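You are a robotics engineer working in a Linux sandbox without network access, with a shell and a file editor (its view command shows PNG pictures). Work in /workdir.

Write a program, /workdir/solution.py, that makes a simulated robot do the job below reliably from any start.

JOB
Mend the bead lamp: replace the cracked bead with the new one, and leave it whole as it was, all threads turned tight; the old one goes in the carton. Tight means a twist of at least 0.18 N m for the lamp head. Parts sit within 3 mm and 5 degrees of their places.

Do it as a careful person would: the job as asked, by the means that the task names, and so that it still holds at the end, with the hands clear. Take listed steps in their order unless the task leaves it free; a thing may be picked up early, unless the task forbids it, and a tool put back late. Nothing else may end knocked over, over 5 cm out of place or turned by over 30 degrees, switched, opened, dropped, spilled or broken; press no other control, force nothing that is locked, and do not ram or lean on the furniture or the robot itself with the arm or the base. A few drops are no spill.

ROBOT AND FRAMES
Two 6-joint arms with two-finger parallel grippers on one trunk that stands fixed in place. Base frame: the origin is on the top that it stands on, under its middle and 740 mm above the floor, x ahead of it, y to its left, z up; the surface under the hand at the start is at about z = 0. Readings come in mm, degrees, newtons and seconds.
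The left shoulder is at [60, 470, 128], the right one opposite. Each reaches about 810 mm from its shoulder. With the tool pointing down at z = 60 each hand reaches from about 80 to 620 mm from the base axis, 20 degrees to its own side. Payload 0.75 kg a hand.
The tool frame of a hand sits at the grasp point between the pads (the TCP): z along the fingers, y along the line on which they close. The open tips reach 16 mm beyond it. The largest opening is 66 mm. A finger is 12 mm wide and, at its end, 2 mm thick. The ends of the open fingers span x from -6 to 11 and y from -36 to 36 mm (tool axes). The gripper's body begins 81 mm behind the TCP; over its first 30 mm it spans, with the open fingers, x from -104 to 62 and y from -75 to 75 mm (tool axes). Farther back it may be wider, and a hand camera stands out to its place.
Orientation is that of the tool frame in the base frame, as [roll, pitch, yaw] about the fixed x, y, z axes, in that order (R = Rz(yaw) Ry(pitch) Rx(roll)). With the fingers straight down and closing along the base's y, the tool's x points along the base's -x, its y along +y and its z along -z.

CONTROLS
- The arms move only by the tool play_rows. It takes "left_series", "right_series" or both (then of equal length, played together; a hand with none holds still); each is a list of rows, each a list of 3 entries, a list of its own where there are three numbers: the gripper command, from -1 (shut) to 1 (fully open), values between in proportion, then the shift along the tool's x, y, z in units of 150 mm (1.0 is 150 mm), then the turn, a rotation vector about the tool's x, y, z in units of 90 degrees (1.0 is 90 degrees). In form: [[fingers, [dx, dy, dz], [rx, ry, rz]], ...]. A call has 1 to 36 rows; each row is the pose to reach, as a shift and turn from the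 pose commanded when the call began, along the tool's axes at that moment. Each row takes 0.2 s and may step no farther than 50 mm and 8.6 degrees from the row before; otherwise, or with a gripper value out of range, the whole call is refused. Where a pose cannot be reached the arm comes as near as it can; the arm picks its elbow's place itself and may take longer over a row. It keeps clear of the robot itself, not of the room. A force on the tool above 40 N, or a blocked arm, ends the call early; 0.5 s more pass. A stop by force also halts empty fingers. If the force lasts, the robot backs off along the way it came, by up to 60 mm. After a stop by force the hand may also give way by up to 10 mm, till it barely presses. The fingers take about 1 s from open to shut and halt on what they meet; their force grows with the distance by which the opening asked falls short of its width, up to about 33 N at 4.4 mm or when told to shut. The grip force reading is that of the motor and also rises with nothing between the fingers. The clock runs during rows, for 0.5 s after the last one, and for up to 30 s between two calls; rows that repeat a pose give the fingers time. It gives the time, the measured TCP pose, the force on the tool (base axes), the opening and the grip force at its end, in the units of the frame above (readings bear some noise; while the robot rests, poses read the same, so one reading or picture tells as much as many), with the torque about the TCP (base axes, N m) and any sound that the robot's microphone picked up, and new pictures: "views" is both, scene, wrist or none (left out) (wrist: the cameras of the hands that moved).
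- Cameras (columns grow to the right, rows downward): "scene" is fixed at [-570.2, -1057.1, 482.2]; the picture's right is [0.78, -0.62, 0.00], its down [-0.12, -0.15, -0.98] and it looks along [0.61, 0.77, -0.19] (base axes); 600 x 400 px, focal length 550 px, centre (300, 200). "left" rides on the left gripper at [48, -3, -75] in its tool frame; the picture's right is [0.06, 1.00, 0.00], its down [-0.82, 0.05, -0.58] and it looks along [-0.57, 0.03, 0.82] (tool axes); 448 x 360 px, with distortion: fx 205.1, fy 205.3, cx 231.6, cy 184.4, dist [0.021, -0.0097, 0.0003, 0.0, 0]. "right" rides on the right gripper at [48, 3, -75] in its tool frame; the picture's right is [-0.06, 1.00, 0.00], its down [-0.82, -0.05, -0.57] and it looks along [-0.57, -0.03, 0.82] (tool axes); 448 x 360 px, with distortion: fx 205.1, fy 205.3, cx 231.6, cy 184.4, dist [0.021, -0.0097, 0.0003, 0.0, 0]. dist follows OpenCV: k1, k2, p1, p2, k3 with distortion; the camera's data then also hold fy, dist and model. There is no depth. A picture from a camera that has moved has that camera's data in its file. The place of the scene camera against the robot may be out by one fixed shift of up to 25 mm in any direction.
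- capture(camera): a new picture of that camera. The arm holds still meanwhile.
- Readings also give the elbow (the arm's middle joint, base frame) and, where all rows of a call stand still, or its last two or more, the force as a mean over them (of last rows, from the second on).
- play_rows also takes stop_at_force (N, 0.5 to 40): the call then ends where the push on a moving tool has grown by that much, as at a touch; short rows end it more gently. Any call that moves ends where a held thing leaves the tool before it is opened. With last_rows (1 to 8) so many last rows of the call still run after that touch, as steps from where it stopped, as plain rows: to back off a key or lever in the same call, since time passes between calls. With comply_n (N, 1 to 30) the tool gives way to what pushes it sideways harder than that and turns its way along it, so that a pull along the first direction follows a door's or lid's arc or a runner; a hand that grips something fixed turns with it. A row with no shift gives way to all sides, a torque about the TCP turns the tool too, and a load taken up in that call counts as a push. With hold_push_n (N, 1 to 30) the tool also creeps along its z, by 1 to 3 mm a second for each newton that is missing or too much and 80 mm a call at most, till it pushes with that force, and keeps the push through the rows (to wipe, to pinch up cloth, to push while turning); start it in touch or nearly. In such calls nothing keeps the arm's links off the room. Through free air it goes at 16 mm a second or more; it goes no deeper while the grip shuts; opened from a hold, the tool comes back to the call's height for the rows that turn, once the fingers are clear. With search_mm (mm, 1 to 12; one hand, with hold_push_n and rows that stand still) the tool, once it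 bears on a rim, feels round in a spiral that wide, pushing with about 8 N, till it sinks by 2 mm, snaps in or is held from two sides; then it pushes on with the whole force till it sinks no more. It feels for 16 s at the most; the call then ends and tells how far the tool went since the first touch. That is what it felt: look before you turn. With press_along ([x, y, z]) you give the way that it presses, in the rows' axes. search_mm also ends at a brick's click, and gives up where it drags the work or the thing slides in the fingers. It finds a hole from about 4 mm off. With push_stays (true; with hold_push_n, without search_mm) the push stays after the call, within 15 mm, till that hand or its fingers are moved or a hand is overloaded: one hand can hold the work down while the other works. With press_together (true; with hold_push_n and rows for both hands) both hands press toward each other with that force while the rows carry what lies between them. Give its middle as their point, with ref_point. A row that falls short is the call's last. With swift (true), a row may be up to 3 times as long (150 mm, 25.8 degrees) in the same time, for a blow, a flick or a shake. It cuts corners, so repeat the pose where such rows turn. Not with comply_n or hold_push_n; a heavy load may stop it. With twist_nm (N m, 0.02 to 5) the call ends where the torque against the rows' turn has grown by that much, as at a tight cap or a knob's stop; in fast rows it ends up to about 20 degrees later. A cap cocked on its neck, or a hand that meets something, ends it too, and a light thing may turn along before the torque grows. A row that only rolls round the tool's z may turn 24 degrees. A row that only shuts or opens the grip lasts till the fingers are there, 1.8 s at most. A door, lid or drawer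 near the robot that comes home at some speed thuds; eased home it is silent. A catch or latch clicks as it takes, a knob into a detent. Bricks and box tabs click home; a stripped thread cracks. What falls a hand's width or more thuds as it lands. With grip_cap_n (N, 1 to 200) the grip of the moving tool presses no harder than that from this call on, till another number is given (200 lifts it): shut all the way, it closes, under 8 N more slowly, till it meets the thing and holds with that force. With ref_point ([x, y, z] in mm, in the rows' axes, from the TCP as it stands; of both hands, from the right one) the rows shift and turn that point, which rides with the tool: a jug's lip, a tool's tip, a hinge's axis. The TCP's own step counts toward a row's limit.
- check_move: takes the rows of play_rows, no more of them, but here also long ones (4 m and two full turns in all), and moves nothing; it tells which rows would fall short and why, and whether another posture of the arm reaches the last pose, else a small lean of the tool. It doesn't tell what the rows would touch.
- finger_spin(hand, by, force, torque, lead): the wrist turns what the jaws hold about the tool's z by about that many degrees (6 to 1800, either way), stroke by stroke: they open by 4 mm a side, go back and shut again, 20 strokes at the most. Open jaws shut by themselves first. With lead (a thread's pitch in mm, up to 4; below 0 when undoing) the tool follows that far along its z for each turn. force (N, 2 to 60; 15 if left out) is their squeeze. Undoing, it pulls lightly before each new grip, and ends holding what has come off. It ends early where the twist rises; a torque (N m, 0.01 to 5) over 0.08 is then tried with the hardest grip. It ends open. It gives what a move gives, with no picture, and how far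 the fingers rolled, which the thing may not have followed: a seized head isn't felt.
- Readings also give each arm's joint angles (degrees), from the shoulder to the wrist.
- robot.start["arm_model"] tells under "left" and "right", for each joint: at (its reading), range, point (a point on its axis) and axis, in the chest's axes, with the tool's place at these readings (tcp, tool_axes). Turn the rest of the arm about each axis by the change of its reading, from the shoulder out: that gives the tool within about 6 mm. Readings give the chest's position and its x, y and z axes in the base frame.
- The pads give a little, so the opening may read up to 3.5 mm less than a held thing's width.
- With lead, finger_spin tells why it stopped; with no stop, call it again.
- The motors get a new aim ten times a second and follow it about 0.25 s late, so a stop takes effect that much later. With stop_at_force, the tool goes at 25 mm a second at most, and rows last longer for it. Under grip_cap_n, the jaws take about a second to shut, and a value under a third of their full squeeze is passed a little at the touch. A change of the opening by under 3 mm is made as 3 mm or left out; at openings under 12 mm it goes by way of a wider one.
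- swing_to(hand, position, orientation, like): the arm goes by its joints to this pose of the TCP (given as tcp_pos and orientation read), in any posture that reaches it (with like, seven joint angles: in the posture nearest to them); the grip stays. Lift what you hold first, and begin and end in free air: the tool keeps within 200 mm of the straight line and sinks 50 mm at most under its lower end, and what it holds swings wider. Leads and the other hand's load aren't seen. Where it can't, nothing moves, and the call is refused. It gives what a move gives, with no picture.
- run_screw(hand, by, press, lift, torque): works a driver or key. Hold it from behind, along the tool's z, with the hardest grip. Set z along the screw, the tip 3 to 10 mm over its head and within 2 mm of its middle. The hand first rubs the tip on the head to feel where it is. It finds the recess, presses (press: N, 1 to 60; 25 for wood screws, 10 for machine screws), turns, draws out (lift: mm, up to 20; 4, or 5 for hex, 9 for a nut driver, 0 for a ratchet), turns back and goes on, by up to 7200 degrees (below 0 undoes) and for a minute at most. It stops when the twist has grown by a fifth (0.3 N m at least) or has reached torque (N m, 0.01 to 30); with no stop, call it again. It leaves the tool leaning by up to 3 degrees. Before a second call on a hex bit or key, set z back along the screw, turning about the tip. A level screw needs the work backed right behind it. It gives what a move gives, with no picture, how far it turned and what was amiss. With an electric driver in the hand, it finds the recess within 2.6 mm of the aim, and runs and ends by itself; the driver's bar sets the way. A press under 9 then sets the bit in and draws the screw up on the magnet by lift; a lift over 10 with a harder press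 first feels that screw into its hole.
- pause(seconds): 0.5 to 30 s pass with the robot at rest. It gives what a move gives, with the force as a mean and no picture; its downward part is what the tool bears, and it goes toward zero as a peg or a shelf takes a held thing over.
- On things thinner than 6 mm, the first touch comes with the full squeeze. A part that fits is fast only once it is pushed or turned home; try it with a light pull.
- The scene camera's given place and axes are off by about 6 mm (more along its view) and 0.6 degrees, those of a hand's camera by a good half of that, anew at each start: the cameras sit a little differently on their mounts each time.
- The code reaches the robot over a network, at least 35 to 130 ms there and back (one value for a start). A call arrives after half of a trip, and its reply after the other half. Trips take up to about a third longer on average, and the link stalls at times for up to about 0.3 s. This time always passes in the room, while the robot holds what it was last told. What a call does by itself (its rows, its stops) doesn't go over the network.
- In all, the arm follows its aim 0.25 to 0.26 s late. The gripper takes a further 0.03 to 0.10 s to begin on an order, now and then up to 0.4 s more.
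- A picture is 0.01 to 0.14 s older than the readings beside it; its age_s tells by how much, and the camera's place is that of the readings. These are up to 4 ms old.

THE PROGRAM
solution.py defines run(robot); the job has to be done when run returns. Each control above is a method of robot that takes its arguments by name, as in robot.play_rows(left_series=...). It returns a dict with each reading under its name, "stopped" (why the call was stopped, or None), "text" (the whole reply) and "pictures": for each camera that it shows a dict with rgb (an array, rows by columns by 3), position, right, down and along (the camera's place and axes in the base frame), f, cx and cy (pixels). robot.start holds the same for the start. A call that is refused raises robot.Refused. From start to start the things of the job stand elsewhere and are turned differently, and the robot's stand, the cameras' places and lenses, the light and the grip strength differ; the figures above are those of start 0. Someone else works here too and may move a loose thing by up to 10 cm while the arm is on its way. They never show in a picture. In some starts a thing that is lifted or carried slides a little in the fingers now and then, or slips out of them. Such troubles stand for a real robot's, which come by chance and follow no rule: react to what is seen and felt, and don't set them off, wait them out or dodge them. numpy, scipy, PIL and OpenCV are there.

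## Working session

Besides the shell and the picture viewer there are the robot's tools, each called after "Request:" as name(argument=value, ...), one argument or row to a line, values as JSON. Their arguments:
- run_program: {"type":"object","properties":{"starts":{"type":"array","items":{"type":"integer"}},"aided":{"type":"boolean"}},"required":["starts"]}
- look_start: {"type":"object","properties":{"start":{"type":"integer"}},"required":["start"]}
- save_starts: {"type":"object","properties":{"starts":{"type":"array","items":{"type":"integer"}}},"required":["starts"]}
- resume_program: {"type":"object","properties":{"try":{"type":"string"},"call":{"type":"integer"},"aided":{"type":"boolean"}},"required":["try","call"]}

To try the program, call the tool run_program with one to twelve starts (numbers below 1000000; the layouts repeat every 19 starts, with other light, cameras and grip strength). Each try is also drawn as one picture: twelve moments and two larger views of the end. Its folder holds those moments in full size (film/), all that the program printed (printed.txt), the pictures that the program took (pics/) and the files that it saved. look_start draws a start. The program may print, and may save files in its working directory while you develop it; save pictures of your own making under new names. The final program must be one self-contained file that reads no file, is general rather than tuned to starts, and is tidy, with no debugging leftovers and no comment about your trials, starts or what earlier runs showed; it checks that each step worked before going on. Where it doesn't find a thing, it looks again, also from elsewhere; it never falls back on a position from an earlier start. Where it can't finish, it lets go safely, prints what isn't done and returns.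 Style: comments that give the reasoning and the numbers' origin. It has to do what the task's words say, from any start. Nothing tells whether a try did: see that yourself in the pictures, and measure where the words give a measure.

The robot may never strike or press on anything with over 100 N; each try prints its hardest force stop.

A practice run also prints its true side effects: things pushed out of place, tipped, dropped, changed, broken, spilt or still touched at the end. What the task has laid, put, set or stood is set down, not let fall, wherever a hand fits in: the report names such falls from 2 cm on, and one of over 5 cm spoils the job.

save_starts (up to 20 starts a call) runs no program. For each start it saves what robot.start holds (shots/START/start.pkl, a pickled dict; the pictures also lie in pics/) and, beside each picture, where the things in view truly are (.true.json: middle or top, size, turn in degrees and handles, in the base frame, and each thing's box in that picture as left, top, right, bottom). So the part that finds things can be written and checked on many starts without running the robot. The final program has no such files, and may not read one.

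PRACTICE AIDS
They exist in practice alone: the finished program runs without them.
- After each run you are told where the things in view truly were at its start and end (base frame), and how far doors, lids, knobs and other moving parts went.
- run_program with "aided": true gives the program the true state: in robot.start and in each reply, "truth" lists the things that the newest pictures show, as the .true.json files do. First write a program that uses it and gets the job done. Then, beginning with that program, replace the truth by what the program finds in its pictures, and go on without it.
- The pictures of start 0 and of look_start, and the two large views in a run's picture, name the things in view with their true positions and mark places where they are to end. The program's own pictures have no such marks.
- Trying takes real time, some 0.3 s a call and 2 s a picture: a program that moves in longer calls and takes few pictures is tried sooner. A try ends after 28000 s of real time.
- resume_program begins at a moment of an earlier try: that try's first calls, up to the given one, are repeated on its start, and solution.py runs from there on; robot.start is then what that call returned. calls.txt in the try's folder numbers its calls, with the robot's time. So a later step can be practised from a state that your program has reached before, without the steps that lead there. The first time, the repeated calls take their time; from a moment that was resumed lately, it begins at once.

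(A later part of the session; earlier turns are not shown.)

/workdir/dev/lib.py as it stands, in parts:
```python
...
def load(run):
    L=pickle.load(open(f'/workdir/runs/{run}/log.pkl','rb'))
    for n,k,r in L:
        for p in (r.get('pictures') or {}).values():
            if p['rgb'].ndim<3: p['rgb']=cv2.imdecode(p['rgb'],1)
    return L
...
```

```bash
cd /workdir && cat > dev/truth.py <<'E'
import pickle,sys,numpy as np
L=pickle.load(open('/workdir/runs/%s/log.pkl'%sys.argv[1],'rb')); a,b=int(sys.argv[2]),int(sys.argv[3]); names=sys.argv[4:]; last={}
for i,(n,k,r) in enumerate(L):
    T=r.get('truth') or []; T=T['things'] if isinstance(T,dict) else T; ch=''
    for t in T:
        if t['name'] in names:
            v=(t.get('centre'),t.get('yaw'),t.get('tilt'))
            if last.get(t['name'])!=v: ch+=' | %s %s y%s t%s'%(t['name'],*v)
            last[t['name']]=v
    if a<=i<=b:
        if 'left_tcp_pos' in r and 'left_series' in k:
            s=k['left_series']; print(i,len(s),s[-1][0],np.round(np.array(s[-1][1])*150,1),np.round(np.array(s[-1][2])*90,1),{x:y for x,y in k.items() if x not in('left_series','press_along')} or '',r['left_tcp_pos'],'F',r['left_wrist_force'],'M',r['left_wrist_torque'][2],'w',r['left_width'],ch)
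        elif ch: print(i,n,ch)
E
python3 dev/truth.py 009_start0 24 28 "dome shade"; python3 dev/truth.py 009_start0 58 67 "dome shade";  python3 dev/truth.py 009_start0 84 131 "lamp head" "lamp foot"
```

```text
24 4 1.0 [ 1.3 -3.1 44. ] [-0.5  0.3  1.4] {'stop_at_force': 14.0} [186.8, 172.7, 234.5] F [1.5, -4.4, 1.7] M 0.01 w 66.0 
26 1 -1.0 [0. 0. 0.] [0. 0. 0.]  [186.4, 173.0, 234.6] F [0.3, -2.1, -0.1] M -0.01 w 32.9  | dome shade [182.0, 175.0, 208.0] y-77.0 t0
27 2 -1.0 [0. 0. 0.] [0. 0. 0.]  [186.4, 173.1, 234.7] F [0.0, -2.5, -0.8] M -0.05 w 32.9 
28 1 1.0 [0. 0. 0.] [0. 0. 0.]  [186.5, 173.4, 234.8] F [1.7, -4.2, 0.8] M 0.0 w 65.8 
58 9 -1.0 [ -0.9  -6.  201.8] [-0.8  0.4  2.2]  [172.6, 718.3, 99.9] F [0.6, 0.4, 1.1] M 0.0 w 21.0  | dome shade [174.0, 716.0, 70.0] y58.0 t0
60 3 -1.0 [-0.7 -3.1 31.9] [ 0.6 -0.1 -0.9] {'stop_at_force': 14.0} [174.5, 718.2, 67.7] F [-0.4, -0.1, 0.5] M -0.01 w 21.0  | dome shade [176.0, 716.0, 38.0] y59.0 t1
61 5 -1.0 [0. 0. 0.] [0. 0. 0.] {'hold_push_n': 3.0} [175.3, 718.9, 65.8] F [1.9, -0.6, 5.0] M 0.01 w 21.1  | dome shade [176.0, 716.0, 36.0] y59.0 t0
62 5 -1.0 [0. 0. 0.] [0. 0. 0.] {'hold_push_n': 3.0} [175.3, 718.7, 65.7] F [0.4, -0.7, 3.6] M 0.06 w 21.1 
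63 1 1.0 [0. 0. 0.] [0. 0. 0.]  [175.7, 718.4, 65.9] F [-0.2, -1.2, -0.6] M 0.03 w 65.7  | dome shade [160.0, 722.0, 36.0] y59.0 t0
64 3 1.0 [ -4.2   1.3 -49.7] [ 0.  -1.9 -0.3]  [175.5, 718.9, 104.5] F [0.7, 0.7, -2.6] M 0.02 w 65.7 
66 5 1.0 [ 21.7   3.8 -87.6] [-0.7  0.3  3.5]  [164.3, 698.9, 191.9] F [-0.8, 1.5, -1.8] M 0.03 w 65.7 
85 1 1.0 [-0.   0.1  3.6] [ 0.1 -0.4 -0.8]  [184.8, 175.4, 186.5] F [-0.4, 0.2, 1.6] M 0.0 w 65.7 
86 1 -1.0 [0. 0. 0.] [0. 0. 0.]  [184.8, 175.4, 186.3] F [-0.5, 0.3, 7.3] M -0.02 w 39.3 
87 2 -1.0 [0. 0. 0.] [0. 0. 0.]  [184.8, 175.5, 186.3] F [-0.9, -0.4, 6.9] M 0.02 w 39.3 
88 27 -1.0 [-0.  -0.  -1.3] [  -0.   -0. -320.]  [185.2, 175.6, 187.3] F [-0.6, 1.3, 7.0] M -0.04 w 39.4  | lamp head [182.0, 175.0, 188.0] y-121.0 t0
89 1 1.0 [0. 0. 0.] [0. 0. 0.]  [185.2, 175.6, 187.2] F [-0.5, -0.8, 0.2] M 0.0 w 66.0 
90 15 1.0 [0. 0. 0.] [  0.    0.  320.2]  [184.4, 175.3, 185.0] F [-1.0, 1.0, 0.1] M 0.05 w 66.0 
92 1 1.0 [  1.   -2.9 -15.7] [-0.7  1.8  0.9]  [185.8, 174.8, 189.7] F [-1.0, 0.0, -2.4] M 0.0 w 66.0 
93 1 1.0 [-4.6  2.3  6.3] [-0.2 -0.4 -0.7]  [184.1, 176.3, 187.2] F [1.8, -4.2, 1.6] M 0.01 w 66.0 
94 1 1.0 [4.4 0.5 2.8] [ 0.9 -0.8 -0.1]  [185.0, 176.2, 189.1] F [-2.2, 3.0, -1.9] M 0.0 w 66.0 
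95 1 -1.0 [0. 0. 0.] [0. 0. 0.]  [184.6, 175.7, 190.6] F [0.7, 4.4, 0.1] M -0.01 w 38.9 
96 2 -1.0 [0. 0. 0.] [0. 0. 0.]  [184.6, 175.7, 190.6] F [-0.7, 4.3, -0.5] M -0.04 w 38.9 
97 27 -1.0 [-0.  -0.  -1.3] [  -0.   -0. -320.]  [185.7, 176.8, 191.7] F [0.2, 5.8, 3.7] M -0.05 w 38.9  | lamp foot [182.0, 176.0, 85.0] y-79.0 t0 | lamp head [182.0, 176.0, 189.0] y-162.0 t0
98 1 1.0 [0. 0. 0.] [0. 0. 0.]  [185.8, 176.9, 191.7] F [-0.1, -1.7, 1.4] M 0.03 w 65.8 
99 15 1.0 [0. 0. 0.] [  0.    0.  320.1]  [185.5, 174.7, 191.6] F [-1.1, 1.9, 0.0] M 0.0 w 65.8 
101 1 1.0 [-4.3 -3.8 -0.6] [-1.   0.7  0.8]  [185.1, 177.6, 186.3] F [1.9, -4.3, 1.5] M 0.02 w 65.8 
102 1 1.0 [ 2.3  2.6 -7.3] [ 0.3  0.9 -0.7]  [185.0, 177.3, 189.3] F [0.3, -1.1, -2.5] M -0.02 w 65.8 
103 1 1.0 [2.  1.1 8.6] [ 0.6 -1.5 -0.1]  [185.1, 176.5, 190.2] F [-2.0, 2.8, -1.0] M -0.04 w 65.8 
104 1 -1.0 [0. 0. 0.] [0. 0. 0.]  [185.1, 176.4, 190.9] F [-1.6, 4.6, 0.0] M -0.06 w 39.1 
105 2 -1.0 [0. 0. 0.] [0. 0. 0.]  [185.1, 176.4, 190.9] F [-2.0, 4.0, -0.8] M -0.05 w 39.1 
106 27 -1.0 [-0.  -0.  -1.3] [  -0.   -0. -320.]  [185.7, 176.5, 191.8] F [-0.9, 6.0, 1.0] M -0.04 w 39.1  | lamp head [182.0, 176.0, 190.0] y158.0 t0
107 1 1.0 [0. 0. 0.] [0. 0. 0.]  [185.8, 176.6, 191.8] F [0.2, -1.2, 1.3] M 0.01 w 66.0 
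108 15 1.0 [0. 0. 0.] [  0.    0.  320.2]  [184.5, 175.2, 192.0] F [0.5, 0.8, 0.6] M 0.0 w 66.0 
110 1 1.0 [-3.9 -3.8 -1.7] [-0.7  0.7  0.4]  [185.1, 177.3, 188.8] F [1.4, -3.9, 1.1] M 0.0 w 66.0 
111 1 1.0 [ 3.3  3.2 -6.4] [-0.1  1.3 -0.6]  [185.4, 176.8, 190.7] F [0.6, -1.6, -1.7] M -0.01 w 66.0 
112 1 1.0 [-1.2  1.7  8.5] [ 0.6 -2.4  0.1]  [183.8, 177.2, 192.0] F [-0.6, 4.5, -1.5] M -0.01 w 66.0 
113 1 -1.0 [0. 0. 0.] [0. 0. 0.]  [184.2, 177.4, 192.5] F [-0.9, 4.0, -0.1] M -0.04 w 39.1  | lamp head [182.0, 175.0, 190.0] y158.0 t0
114 2 -1.0 [0. 0. 0.] [0. 0. 0.]  [184.2, 177.4, 192.5] F [1.3, 5.4, 0.4] M -0.04 w 39.1 
115 27 -1.0 [-0.  -0.  -1.3] [  -0.   -0. -320.]  [185.5, 177.3, 193.0] F [-0.6, 5.0, 2.1] M -0.01 w 39.1  | lamp head [182.0, 175.0, 191.0] y118.0 t0
116 2 -1.0 [ -2.4   0.2 -17.1] [ 0.5  1.4 -0.1] {'stop_at_force': 8} [185.2, 177.4, 198.5] F [1.5, -0.8, -4.2] M -0.02 w 39.1  | lamp head [182.0, 175.0, 196.0] y118.0 t1
118 1 -1.0 [-0.2 -0.4 18.3] [-0.3 -1.7  0.9]  [185.4, 177.7, 192.9] F [4.4, 0.0, 2.4] M 0.01 w 39.1  | lamp head [182.0, 175.0, 191.0] y118.0 t0
119 1 1.0 [0. 0. 0.] [0. 0. 0.]  [185.6, 177.8, 192.7] F [-0.3, -1.2, 0.1] M 0.03 w 66.0  | lamp head [182.0, 176.0, 191.0] y118.0 t0
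120 15 1.0 [0. 0. 0.] [  0.    0.  319.6]  [184.3, 176.9, 192.4] F [-1.1, 0.0, 0.7] M -0.02 w 66.0 
122 1 1.0 [-0.5 -1.8 -6.5] [-1.1  1.5  0. ]  [184.0, 176.4, 192.8] F [1.7, -4.0, 1.4] M 0.01 w 66.0 
123 1 1.0 [ 2.2 -0.9 10. ] [ 1.  -1.4 -0.9]  [185.4, 177.0, 192.1] F [-0.1, -0.7, 2.5] M 0.01 w 66.0 
124 1 1.0 [ 0.7  4.6 -3.6] [-0.4  0.   0.4]  [184.5, 176.1, 192.3] F [-0.9, 4.2, -1.3] M 0.03 w 66.0 
125 1 -1.0 [0. 0. 0.] [0. 0. 0.]  [185.0, 176.5, 192.4] F [0.1, 4.8, 0.7] M -0.02 w 38.9  | lamp head [182.0, 175.0, 191.0] y117.0 t0
126 2 -1.0 [0. 0. 0.] [0. 0. 0.]  [185.0, 176.4, 192.4] F [-0.4, 5.4, 1.8] M -0.01 w 38.9  | lamp foot [182.0, 175.0, 85.0] y-79.0 t0
127 27 -1.0 [-0.  -0.  -1.3] [  -0.   -0. -320.]  [182.1, 170.3, 192.7] F [1.8, -4.8, -1.4] M 0.01 w 39.1  | lamp foot [179.0, 172.0, 86.0] y21.0 t1 | lamp head [179.0, 173.0, 192.0] y61.0 t1
128 2 -1.0 [ -2.1   0.3 -17.3] [ 0.4  1.4 -0.1] {'stop_at_force': 8} [182.2, 173.4, 200.8] F [0.8, -1.1, -3.9] M 0.03 w 39.1  | lamp foot [179.0, 171.0, 85.0] y21.0 t0 | lamp head [179.0, 176.0, 200.0] y61.0 t1
130 2 -1.0 [ -0.4  -0.3 -14.9] [ 0.  -0.  -0.1] {'stop_at_force': 14.0} [182.1, 174.7, 214.9] F [1.0, -1.0, -3.7] M 0.03 w 39.1  | lamp head [179.0, 178.0, 214.0] y61.0 t1
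```

```bash
cd /workdir && cut -c1-200 runs/009_start0/trace.txt | grep -v "spot_lamp\|spot \.\|calibrate" | awk -F'[][ ]' '$2>=235' | sed 's/travel .* -> /travel -> /' | head -75
```

```text
[235 375]    travel -> [360.5, 699.8, 112.5] q [-37.0, 7.0, 103.0, -0.0, 70.0, -0.0] at [360.99, 699.53, 116.7]
[236 375] >> pick_up new bead False
[237 378]    travel -> [396.9, 705.2, 71.7] q [-29.0, 40.0, 68.0, -13.0, 1
[238 378]    track . new bead -> True [361.97, 700.45, 27.25] [0.97, 0.19, 0.16] [357.0, 704.0, 26.0] t83
[239 381]    slide [369.0, 701.4, 33.1] 14.0 -> True at [367.09, 700.89, 26.95] F [5.8, 3.4, -1.8]
[240 381]    track . new bead -> True [361.78, 700.5, 26.6] [0.97, 0.2, 0.11] [357.0, 704.0, 26.0] t83
[241 382]    settle [368.8, 701.5, 32.5] 1.2 -> None at [368.03, 700.99, 32.51]
[243 384]    shut_on new bead [361.8, 700.5, 26.6] -> True w 52.9
[244 386]    slide [386.3, 703.2, 71.6] -> True at [388.46, 703.12, 72.74] F [-3.7, -1.9, -1.6]
[245 386]    measure_hold -> . [1.65, 0.04, 7.81] ax [-0.74, 0.07, -0.67] at [382.45, 702.37, 67.53] [378.0, 706.0, 66.0] t82
[245 386] >> park
[245 386] >> set_down [380.0, 700.0, 0.0] .
[246 393]    travel -> [384.2, 702.1, 64.4] q [-33.0, 46.0, 61.0, -7.0, 120.0, 165.0] at [383.89, 703.56, 69.12]
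[247 393]    measure_hold -> . [1.83, 0.05, 7.58] ax [-0.75, 0.08, -0.66] at [380.0, 701.57, 62.67] [375.0, 705.0, 61.0] t2
[248 396]    slide [383.9, 702.0, 33.6] 14.0 -> True at [383.49, 700.93, 32.8] F [0.6, 0.8, 0.5]
[250 399]    press 17.62 -> True at [383.29, 700.58, 31.29] F [1.4, 1.6, 4.0]
[251 400]   !! slide the hand cannot reach where it has to go
[251 400]   !! set_down the hand cannot reach where it has to go
[251 400]   !! park the hand cannot reach where it has to go
[251 400]   !! fetch the hand cannot reach where it has to go
[251 400] >> recover
[252 400] >> fetch new bead
[252 400] >> find new bead
[253 406]    travel -> [379.4, 697.7, 109.1] q [-36.0, 10.0, 100.0, 0.0, 70.0, 30.0] at [377.99, 697.96, 109.44]
[254 406] >> pick_up new bead False
[257 413]    travel -> [341.2, 711.9, 69.6] q [-63.0, 9.0, 123.0, 56.0, 58
[258 413]    track . new bead -> True [377.06, 698.11, 24.75] [0.92, -0.39, -0.03] [374.0, 701.0, 23.0] t0
[259 416]    slide [372.5, 700.0, 32.5] 14.0 -> True at [373.69, 701.69, 33.94] F [-2.3, -3.0, 1.2]
[260 416]    track . new bead -> True [376.91, 698.41, 24.88] [0.9, -0.43, -0.02] [374.0, 701.0, 23.0] t0
[263 418]    settle [372.3, 700.3, 32.7] 1.2 -> None at [371.74, 697.79, 30.08]
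[265 421]    shut_on new bead [376.9, 698.4, 24.9] -> True w 52.4
[266 422]    slide [352.3, 704.5, 66.8] -> True at [352.27, 705.89, 65.92] F [1.0, -0.1, -4.5]
[267 422]    measure_hold -> . [1.09, 0.07, 6.68] ax [-0.19, 0.08, -0.98] at [355.97, 704.42, 60.44] [353.0, 707.0, 58.0] t0
[267 422] >> thread
[267 422] >> enter
[270 432]    travel -> [189.9, 131.5, 214.6] q
[271 432]    measure_hold -> . [1.14, 0.02, 7.21] ax [-0.75, 0.08, -0.66] at [189.87, 131.19, 203.28] [193.0, 135.0, 202.0] t36
[272 435]    travel -> [188.2, 135.3, 213.8] q
[273 435]    measure_hold -> . [1.1, 0.09, 7.34] ax [-0.76, 0.03, -0.65] at [191.11, 131.13, 210.46] [194.0, 134.0, 209.0] t7
[273 435] >> find_lamp
[274 438]    travel -> [0.1, 216.4, 353.1] q [104.0, -15.0, 81.0, -1.0, 113.0, 5.0] at [0.4, 218.05, 353.86]
[276 441]    travel -> [187.1, 135.6, 214.9] q
[277 441]    measure_hold -> . [0.97, 0.07, 7.63] ax [-0.74, 0.04, -0.67] at [188.08, 131.96, 205.13] [191.0, 135.0, 204.0] t4
[277 441] >> find_lamp
[278 444]    travel -> [-1.0, 217.1, 354.1] q [104.0, -15.0, 81.0, -1.0, 113.0, 4.0] at [-1.1, 219.35, 354.64]
[280 448]    travel -> [186.7, 136.3, 215.1] q
[281 448]    measure_hold -> . [0.88, 0.04, 7.63] ax [-0.75, 0.04, -0.66] at [189.14, 133.11, 206.15] [192.0, 136.0, 205.0] t3
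[281 448] >> find_lamp
[282 451]    travel -> [254.3, 331.8, 354.7] q [35.0, -18.0, 84.0, 1.0, 114.0, -4.0] at [254.0, 331.95, 355.13]
[283 451]   !! enter the new bead could not be lined up with the rod
[283 451]   !! thread the new bead could not be lined up with the rod
[283 451] >> recover
[283 451] >> fetch new bead
[283 451] >> park
[283 451] >> set_down [340.0, 700.0, 0.0] .
[287 464]    travel -> [344.6, 702.4, 63.7] q [-36.0, 41.0, 73.0, -7.0, 114.0, 168.0] at [345.29, 702.12, 63.36]
[288 464]    measure_hold -> . [0.9, 0.05, 7.25] ax [-0.74, 0.02, -0.68] at [341.03, 699.8, 57.89] [336.0, 702.0, 56.0] t5
[289 466]    slide [344.3, 702.3, 32.8] 14.0 -> True at [343.64, 702.43, 32.2] F [1.7, 1.2, 1.1]
[291 469]    press 16.81 -> True at [343.26, 702.14, 30.87] F [0.3, 1.9, 3.6]
[293 471]    slide [375.2, 718.1, 61.6] -> True at [376.4, 717.62, 64.81] F [-6.0, -4.7, 0.5]
[294 471]    track . new bead -> True [337.9, 697.97, 25.09] [-0.05, -0.03, 1.0] [334.0, 701.0, 23.0] t0
[294 471] >> find new bead
[295 478]    travel -> [337.5, 697.2, 109.3] q [-39.0, 4.0, 108.0, 0.0, 68.0, 0.0] at [336.22, 696.95, 106.98]
[296 478] >> pick_up new bead False
[297 480]    travel -> [338.8, 699.1, 80.3] q [-39.0, 6.0, 111.0, -0.0, 62
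[298 480]    track . new bead -> True [337.57, 697.57, 25.91] [0.01, 0.01, 1.0] [334.0, 701.0, 23.0] t0
[299 482]    slide [339.1, 698.8, 34.9] 14.0 -> True at [340.04, 697.65, 35.29] F [0.5, 0.5, 1.7]
[300 482]    track . new bead -> True [337.19, 697.69, 25.02] [0.03, -0.01, 1.0] [334.0, 701.0, 23.0] t0
[301 483]    settle [338.7, 699.0, 34.0] 1.2 -> None at [338.7, 699.51, 34.12]
[303 486]    shut_on new bead [337.2, 697.7, 25.0] -> True w 52.6
[304 487]    slide [338.3, 699.4, 78.0] -> True at [337.96, 699.28, 74.69] F [-0.2, 0.4, -4.4]
[305 487]    measure_hold -> . [1.41, -0.02, 7.74] ax [-0.6, -0.01, -0.8] at [336.84, 698.28, 66.97] [333.0, 701.0, 64.0] t1
[305 487] >> park
[305 487] >> set_down [340.0, 700.0, 0.0] .
[306 494]    travel -> [342.2, 702.7, 65.0] q [-42.0, 32.0, 82.0, 5.0, 102.0, -171.0] at [343.54, 704.1, 68.6]
```

```bash
cd /workdir; ls -la src dev runs | head -80; wc -l src/*.py; cat src/10_geometry.py src/20_arm.py
```

```text
dev:
total 80
drwxr-xr-x  2 agent agent 4096 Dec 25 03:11 .
drwxr-xr-x 10 agent agent 4096 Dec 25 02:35 ..
-rw-r--r--  1 agent agent 4081 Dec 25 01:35 base0.py
-rwxr-xr-x  1 agent agent  244 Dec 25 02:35 build.sh
-rw-r--r--  1 agent agent 1501 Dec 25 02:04 c1.py
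-rw-r--r--  1 agent agent 1293 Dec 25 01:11 e1.py
-rw-r--r--  1 agent agent 1657 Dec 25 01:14 e2.py
-rw-r--r--  1 agent agent 1744 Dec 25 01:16 e3.py
-rw-r--r--  1 agent agent 1116 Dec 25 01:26 e4.py
-rw-r--r--  1 agent agent 1241 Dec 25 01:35 e5.py
-rw-r--r--  1 agent agent 4947 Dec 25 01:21 fit0.py
-rw-r--r--  1 agent agent 2866 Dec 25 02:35 harness.py
-rw-r--r--  1 agent agent  596 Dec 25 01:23 kin0.py
-rw-r--r--  1 agent agent 3661 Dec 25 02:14 lib.py
-rw-r--r--  1 agent agent  646 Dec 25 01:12 mont.py
-rw-r--r--  1 agent agent  370 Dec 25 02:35 replay.py
-rw-r--r--  1 agent agent 2934 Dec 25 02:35 trace.py
-rw-r--r--  1 agent agent  884 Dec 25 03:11 truth.py
-rw-r--r--  1 agent agent 1285 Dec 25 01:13 vt.py

runs:
total 104
drwxr-xr-x 26 agent agent 4096 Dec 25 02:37 .
drwxr-xr-x 10 agent agent 4096 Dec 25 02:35 ..
drwxr-xr-x  4 agent agent 4096 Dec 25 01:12 002_start0
drwxr-xr-x  4 agent agent 4096 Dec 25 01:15 003_start0
drwxr-xr-x  4 agent agent 4096 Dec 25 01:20 004_start0
drwxr-xr-x  4 agent agent 4096 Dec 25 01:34 005_start0
drwxr-xr-x  4 agent agent 4096 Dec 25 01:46 006_start0
drwxr-xr-x  4 agent agent 4096 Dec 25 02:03 007_start0
drwxr-xr-x  4 agent agent 4096 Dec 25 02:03 007_start1
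drwxr-xr-x  4 agent agent 4096 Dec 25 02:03 007_start2
drwxr-xr-x  4 agent agent 4096 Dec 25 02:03 007_start6
drwxr-xr-x  4 agent agent 4096 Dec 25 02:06 008_start0
drwxr-xr-x  4 agent agent 4096 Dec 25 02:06 008_start1
drwxr-xr-x  4 agent agent 4096 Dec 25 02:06 008_start2
drwxr-xr-x  4 agent agent 4096 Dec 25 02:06 008_start26
drwxr-xr-x  4 agent agent 4096 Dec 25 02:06 008_start28
drwxr-xr-x  4 agent agent 4096 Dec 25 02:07 008_start29
drwxr-xr-x  4 agent agent 4096 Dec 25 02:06 008_start3
drwxr-xr-x  4 agent agent 4096 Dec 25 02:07 008_start30
drwxr-xr-x  4 agent agent 4096 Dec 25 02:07 008_start4
drwxr-xr-x  4 agent agent 4096 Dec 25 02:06 008_start5
drwxr-xr-x  4 agent agent 4096 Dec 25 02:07 008_start6
drwxr-xr-x  4 agent agent 4096 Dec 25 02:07 008_start8
drwxr-xr-x  4 agent agent 4096 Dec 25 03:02 009_start0
drwxr-xr-x  4 agent agent 4096 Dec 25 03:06 009_start2
drwxr-xr-x  4 agent agent 4096 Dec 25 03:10 009_start6

src:
total 116
drwxr-xr-x  2 agent agent  4096 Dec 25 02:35 .
drwxr-xr-x 10 agent agent  4096 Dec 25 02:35 ..
-rw-r--r--  1 agent agent  1882 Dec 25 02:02 10_geometry.py
-rw-r--r--  1 agent agent  9039 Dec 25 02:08 20_arm.py
-rw-r--r--  1 agent agent  4242 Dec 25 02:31 30_parts.py
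-rw-r--r--  1 agent agent 12348 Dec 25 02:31 40_vision.py
-rw-r--r--  1 agent agent  7095 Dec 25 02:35 50_eye.py
-rw-r--r--  1 agent agent  7212 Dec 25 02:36 60_scene.py
-rw-r--r--  1 agent agent 10475 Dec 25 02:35 70_hand.py
-rw-r--r--  1 agent agent  9980 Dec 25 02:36 80_finder.py
-rw-r--r--  1 agent agent 22221 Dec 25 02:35 85_job.py
-rw-r--r--  1 agent agent    39 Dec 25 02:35 90_run.py
   76 src/10_geometry.py
  173 src/20_arm.py
   86 src/30_parts.py
  232 src/40_vision.py
  132 src/50_eye.py
  126 src/60_scene.py
  215 src/70_hand.py
  191 src/80_finder.py
  459 src/85_job.py
    4 src/90_run.py
 1694 total
import cv2
import numpy as np
from scipy.spatial.transform import Rotation

# ---------------------------------------------------------------------------
# Geometry. Lengths are in mm, angles in radians, poses are 4 x 4 matrices.
# ---------------------------------------------------------------------------

DEG = np.pi / 180
UP = np.array([0.0, 0.0, 1.0])
norm = np.linalg.norm


def unit(vector):
    return vector / norm(vector)


def rot(vector):
    """Rotation matrix of a rotation vector."""
    return cv2.Rodrigues(np.asarray(vector, float))[0]


def rotvec(matrix):
    return Rotation.from_matrix(matrix[..., :3, :3]).as_rotvec()


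def pose(position=(0, 0, 0), rotation=np.eye(3)):
    result = np.eye(4)
    result[:3, :3], result[:3, 3] = rotation, position
    return result


def inverse(frame):
    return pose(-frame[:3, 3] @ frame[:3, :3], frame[:3, :3].T)


def apply(frame, points):
    return points @ frame[:3, :3].T + frame[:3, 3]


def raised(frame, height):
    return pose(height * UP) @ frame


def bearing(vector):
    return np.arctan2(vector[1], vector[0])


def towards(angle):
    return np.array([np.cos(angle), np.sin(angle), 0.0])


def wrapped(angle):
    return (angle + np.pi) % (2 * np.pi) - np.pi


def angle_between(a, b):
    return np.arctan2(norm(np.cross(a, b)), a @ b)


def swing(a, b):
    """The shortest rotation that takes direction a to direction b."""
    normal = np.cross(a, b)
    if norm(normal) < 1e-9:
        normal = np.cross(a, np.eye(3)[np.argmin(np.abs(a))])
    return rot(unit(normal) * angle_between(a, b))


def hand_axes(heading, lean=0.0):
    """Fingers down and the camera looking towards heading; lean tips the fingers that way."""
    return rot(heading * UP) @ rot([0, -lean, 0]) @ np.diag([-1.0, 1.0, -1.0])


class Trouble(Exception):
    """A step did not work; the text says what was seen or felt."""


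# ---------------------------------------------------------------------------
# The arm
# ---------------------------------------------------------------------------

class Arm:
    """One arm, driven in true joint angles: the readings plus the calibrated offsets."""

    JOINTS = [0, 1, 3, 4, 5, 6]  # the third entry of the readings is not a joint
    # Friction makes each joint stop this far short of its command (commanded minus read
    # angle after a move), so every command leads by as much in the direction of travel.
    PLAY = DEG * np.array([0.22, 0.73, 0.45, 0.15, 0.25, 0.22])
    SAG = DEG * np.array([0.0, -0.55, -0.2, 0.0, 0.15, 0.0])  # the same difference, from gravity
    # Longest row: the limits of 50 mm and 8.6 degrees, less room for that lead.
    ROW_MM, ROW_TURN, MAX_ROWS = 34.0, 6.0 * DEG, 36
    OPENING = 66.0

    def __init__(self, robot, side):
        self.robot, self.side = robot, side
        model = robot.start["arm_model"][side]
        chest = pose(robot.start["chest position"], np.transpose(robot.start["chest axes"]))
        self.zero = DEG * np.array(model["at"])[self.JOINTS]
        self.limits = DEG * np.array(model["range"])[self.JOINTS]
        self.pivots = apply(chest, np.array(model["point"])[self.JOINTS])
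        self.axes = np.array([unit(chest[:3, :3] @ model["axis"][i]) for i in self.JOINTS])
        self.shoulder = self.pivots[1]
        self.tool = chest @ pose(model["tcp"], rot(rotvec(np.transpose(model["tool_axes"]))))
        self.twists = np.zeros((6, 4, 4))
        for twist, axis, pivot in zip(self.twists, self.axes, self.pivots):
            twist[:3, :3], twist[:3, 3] = np.cross(np.eye(3), axis), np.cross(pivot, axis)
        self.offsets = np.zeros(6)
        self.lead = np.zeros(6)
        self.fingers = 1.0
        self.take_readings(robot.start)

    def chain(self, q):
        """Tool pose, joint axes and joint pivots for joint angles of shape (..., 6)."""
        frame, axes, pivots = np.eye(4), [], []
        for k, twist in enumerate(self.twists):
            angle = (q[..., k] - self.zero[k])[..., None, None]
            frame = frame @ (np.eye(4) + np.sin(angle) * twist + (1 - np.cos(angle)) * (twist @ twist))
            axes.append(frame[..., :3, :3] @ self.axes[k])
            pivots.append(frame[..., :3, :3] @ self.pivots[k] + frame[..., :3, 3])
        return frame @ self.tool, np.stack(axes, -2), np.stack(pivots, -2)

    def linearise(self, q, goal):
        """Jacobian and pose error; turns count at a lever of 200 mm, the hand's length."""
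        tool, axes, pivots = self.chain(q)
        shifts = np.cross(axes, tool[..., None, :3, 3] - pivots)
        turn = rotvec(goal[..., :3, :3] @ np.swapaxes(tool[..., :3, :3], -1, -2))
        error = np.concatenate([goal[..., :3, 3] - tool[..., :3, 3], 200 * turn], -1)
        return np.concatenate([shifts, 200 * axes], -1), error

    def solve(self, goals, seed=None):
        """Joint angles for an array of tool poses, and which of them are within reach."""
        goals = np.array(goals)
        q = np.tile(DEG * np.array([0, 0, 90, 0, 80, 0]) if seed is None else seed, (len(goals), 1))
        if seed is None:
            out = (goals[:, :3, 3] - 200 * goals[:, :3, 2] - self.shoulder).T
            q[:, 0] = self.axes[0, 2] * bearing(out)
            across = np.swapaxes(self.chain(q)[0], 1, 2)[:, :3, :3] @ goals[:, :3, :3]
            q[:, 5] = (self.axes[5] @ self.tool[:3, 2]) * bearing(across[:, :, 1].T) - DEG * 90 * (
                self.axes[5] @ self.tool[:3, 2])
        for _ in range(40):
            columns, error = self.linearise(q, goals)
            if np.abs(error).max() < 0.01:
                break
            normal = columns @ np.swapaxes(columns, 1, 2) + 25 * np.eye(6)
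            step = np.linalg.solve(normal, columns @ error[..., None])[..., 0]
            q = q + step / np.maximum(1, np.abs(step).max(1, keepdims=True) / 0.3)
        if seed is None:
            q = wrapped(q)
        return q, (np.abs(error).max(1) < 0.1) & self.allowed(q)

    def allowed(self, q):
        """Inside the joint ranges, and away from the straight wrist and the straight elbow."""
        inside = np.all((q > self.limits[:, 0] + 3 * DEG) & (q < self.limits[:, 1] - 3 * DEG), -1)
        return inside & (q[..., 4] > 12 * DEG) & (q[..., 2] > 20 * DEG)

    def take_readings(self, reply):
        """The joint readings are rounded to 0.1 degree; the tool's reading refines them."""
        side = self.side
        turn = Rotation.from_euler("xyz", reply[side + "_orientation"], degrees=True)
        q = DEG * np.array(reply[side + "_joint angles"])[self.JOINTS]
        columns, error = self.linearise(q, pose(reply[side + "_tcp_pos"], turn.as_matrix()))
        self.read = q + np.linalg.solve(columns @ columns.T + 100 ** 2 * np.eye(6), columns @ error)
        self.width = reply[side + "_width"]
        self.force = np.array(reply[side + "_wrist_force"])
        self.torque = np.array(reply[side + "_wrist_torque"])

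    @property
    def q(self):
        return self.read + self.offsets

    @property
    def pose(self):
        return self.chain(self.q)[0]

    def play(self, rows, **options):
        """Play rows of (shift, turn) in the tool's axes; tells whether they ran to the end."""
        series = [[self.fingers, [float(x) / 150 for x in shift], [float(x) / (90 * DEG) for x in turn]]
                  for shift, turn in rows]
        reply = self.robot.play_rows(**{self.side + "_series": series}, **options)
        self.take_readings(reply)
        return not reply["stopped"]

    def still(self, rows=1, **options):
        return self.play([(np.zeros(3), np.zeros(3))] * rows, **options)

    def set_opening(self, width, **options):
        self.fingers = float(np.clip(2 * width / self.OPENING - 1, -1, 1))
        self.still(**options)

    def follow(self, path, **options):
        """Go through true joint angles, one row each; tells whether the end was reached."""
        for first in range(0, len(path), self.MAX_ROWS):
            before = self.read
            at, command = before, before + self.lead
            origin = inverse(self.chain(command + self.SAG)[0])
            rows = []
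            for q in path[first:first + self.MAX_ROWS] - self.offsets:
                moves = np.abs(q - at) > 0.04 * DEG
                command = np.where(moves, q + self.PLAY * np.sign(q - at), command)
                at = np.where(moves, q, at)
                row = origin @ self.chain(command + self.SAG)[0]
                rows.append((row[:3, 3], rotvec(row)))
            finished = self.play(rows, **options)
            if not finished:
                # A stop puts the command back to where the tool is.
                self.lead = np.zeros(6)
                return False
            # A joint that has moved trails by its play, whatever the load on it.
            moved = np.abs(self.read - before) > 0.15 * DEG
            self.lead = np.where(moved, command - at, np.clip(command - self.read, -self.PLAY, self.PLAY))
        return True

    def paced(self, way, pace=1.0):
        """Rows along a finely sampled way, eased at both ends so that nothing overshoots."""
        tools = self.chain(way)[0]
        shifts = norm(np.diff(tools[:, :3, 3], axis=0), axis=1) / self.ROW_MM
        turns = norm(rotvec(tools[1:, :3, :3] @ np.swapaxes(tools[:-1, :3, :3], 1, 2)), axis=1) / self.ROW_TURN
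        length = np.r_[0, np.cumsum(np.maximum(shifts, turns) / pace + 1e-9)]
        steps = [0.25]
        while sum(steps) < length[-1]:
            count = len(steps) + 1
            steps = [min(1.0, 0.4 * (k + 1), 0.25 * (count - k)) for k in range(count)]
        marks = np.cumsum(steps) * length[-1] / sum(steps)
        return np.stack([np.interp(marks, length, way[:, k]) for k in range(6)], 1)

    def line(self, goal, q=None):
        """Joint angles along the straight line from q to a tool pose; None if out of reach."""
        q = self.q if q is None else q
        start = self.chain(q)[0]
        shift, turn = goal[:3, 3] - start[:3, 3], rotvec(goal[:3, :3] @ start[:3, :3].T)
        count = 2 + int(max(norm(shift) / 12, norm(turn) / (6 * DEG)))
        way, reached = self.solve([pose(start[:3, 3] + s * shift, rot(s * turn) @ start[:3, :3])
                                   for s in np.linspace(0, 1, count)], q)
        return way if reached[-1] and np.abs(np.diff(way, axis=0)).max() < 20 * DEG else None

    def straight(self, goal, pace=1.0, **options):
        way = self.line(goal)
        if way is None:
            raise Trouble("the hand cannot reach where it has to go")
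        return self.follow(self.paced(way, pace), **options)

    def settle(self, goal, within=0.7):
        """Correct the last millimetres by the readings, in free air."""
        for _ in range(3):
            error = inverse(goal) @ self.pose
            if norm(error[:3, 3]) < within and norm(rotvec(error)) < within * 0.6 * DEG:
                break
            self.straight(goal)
```

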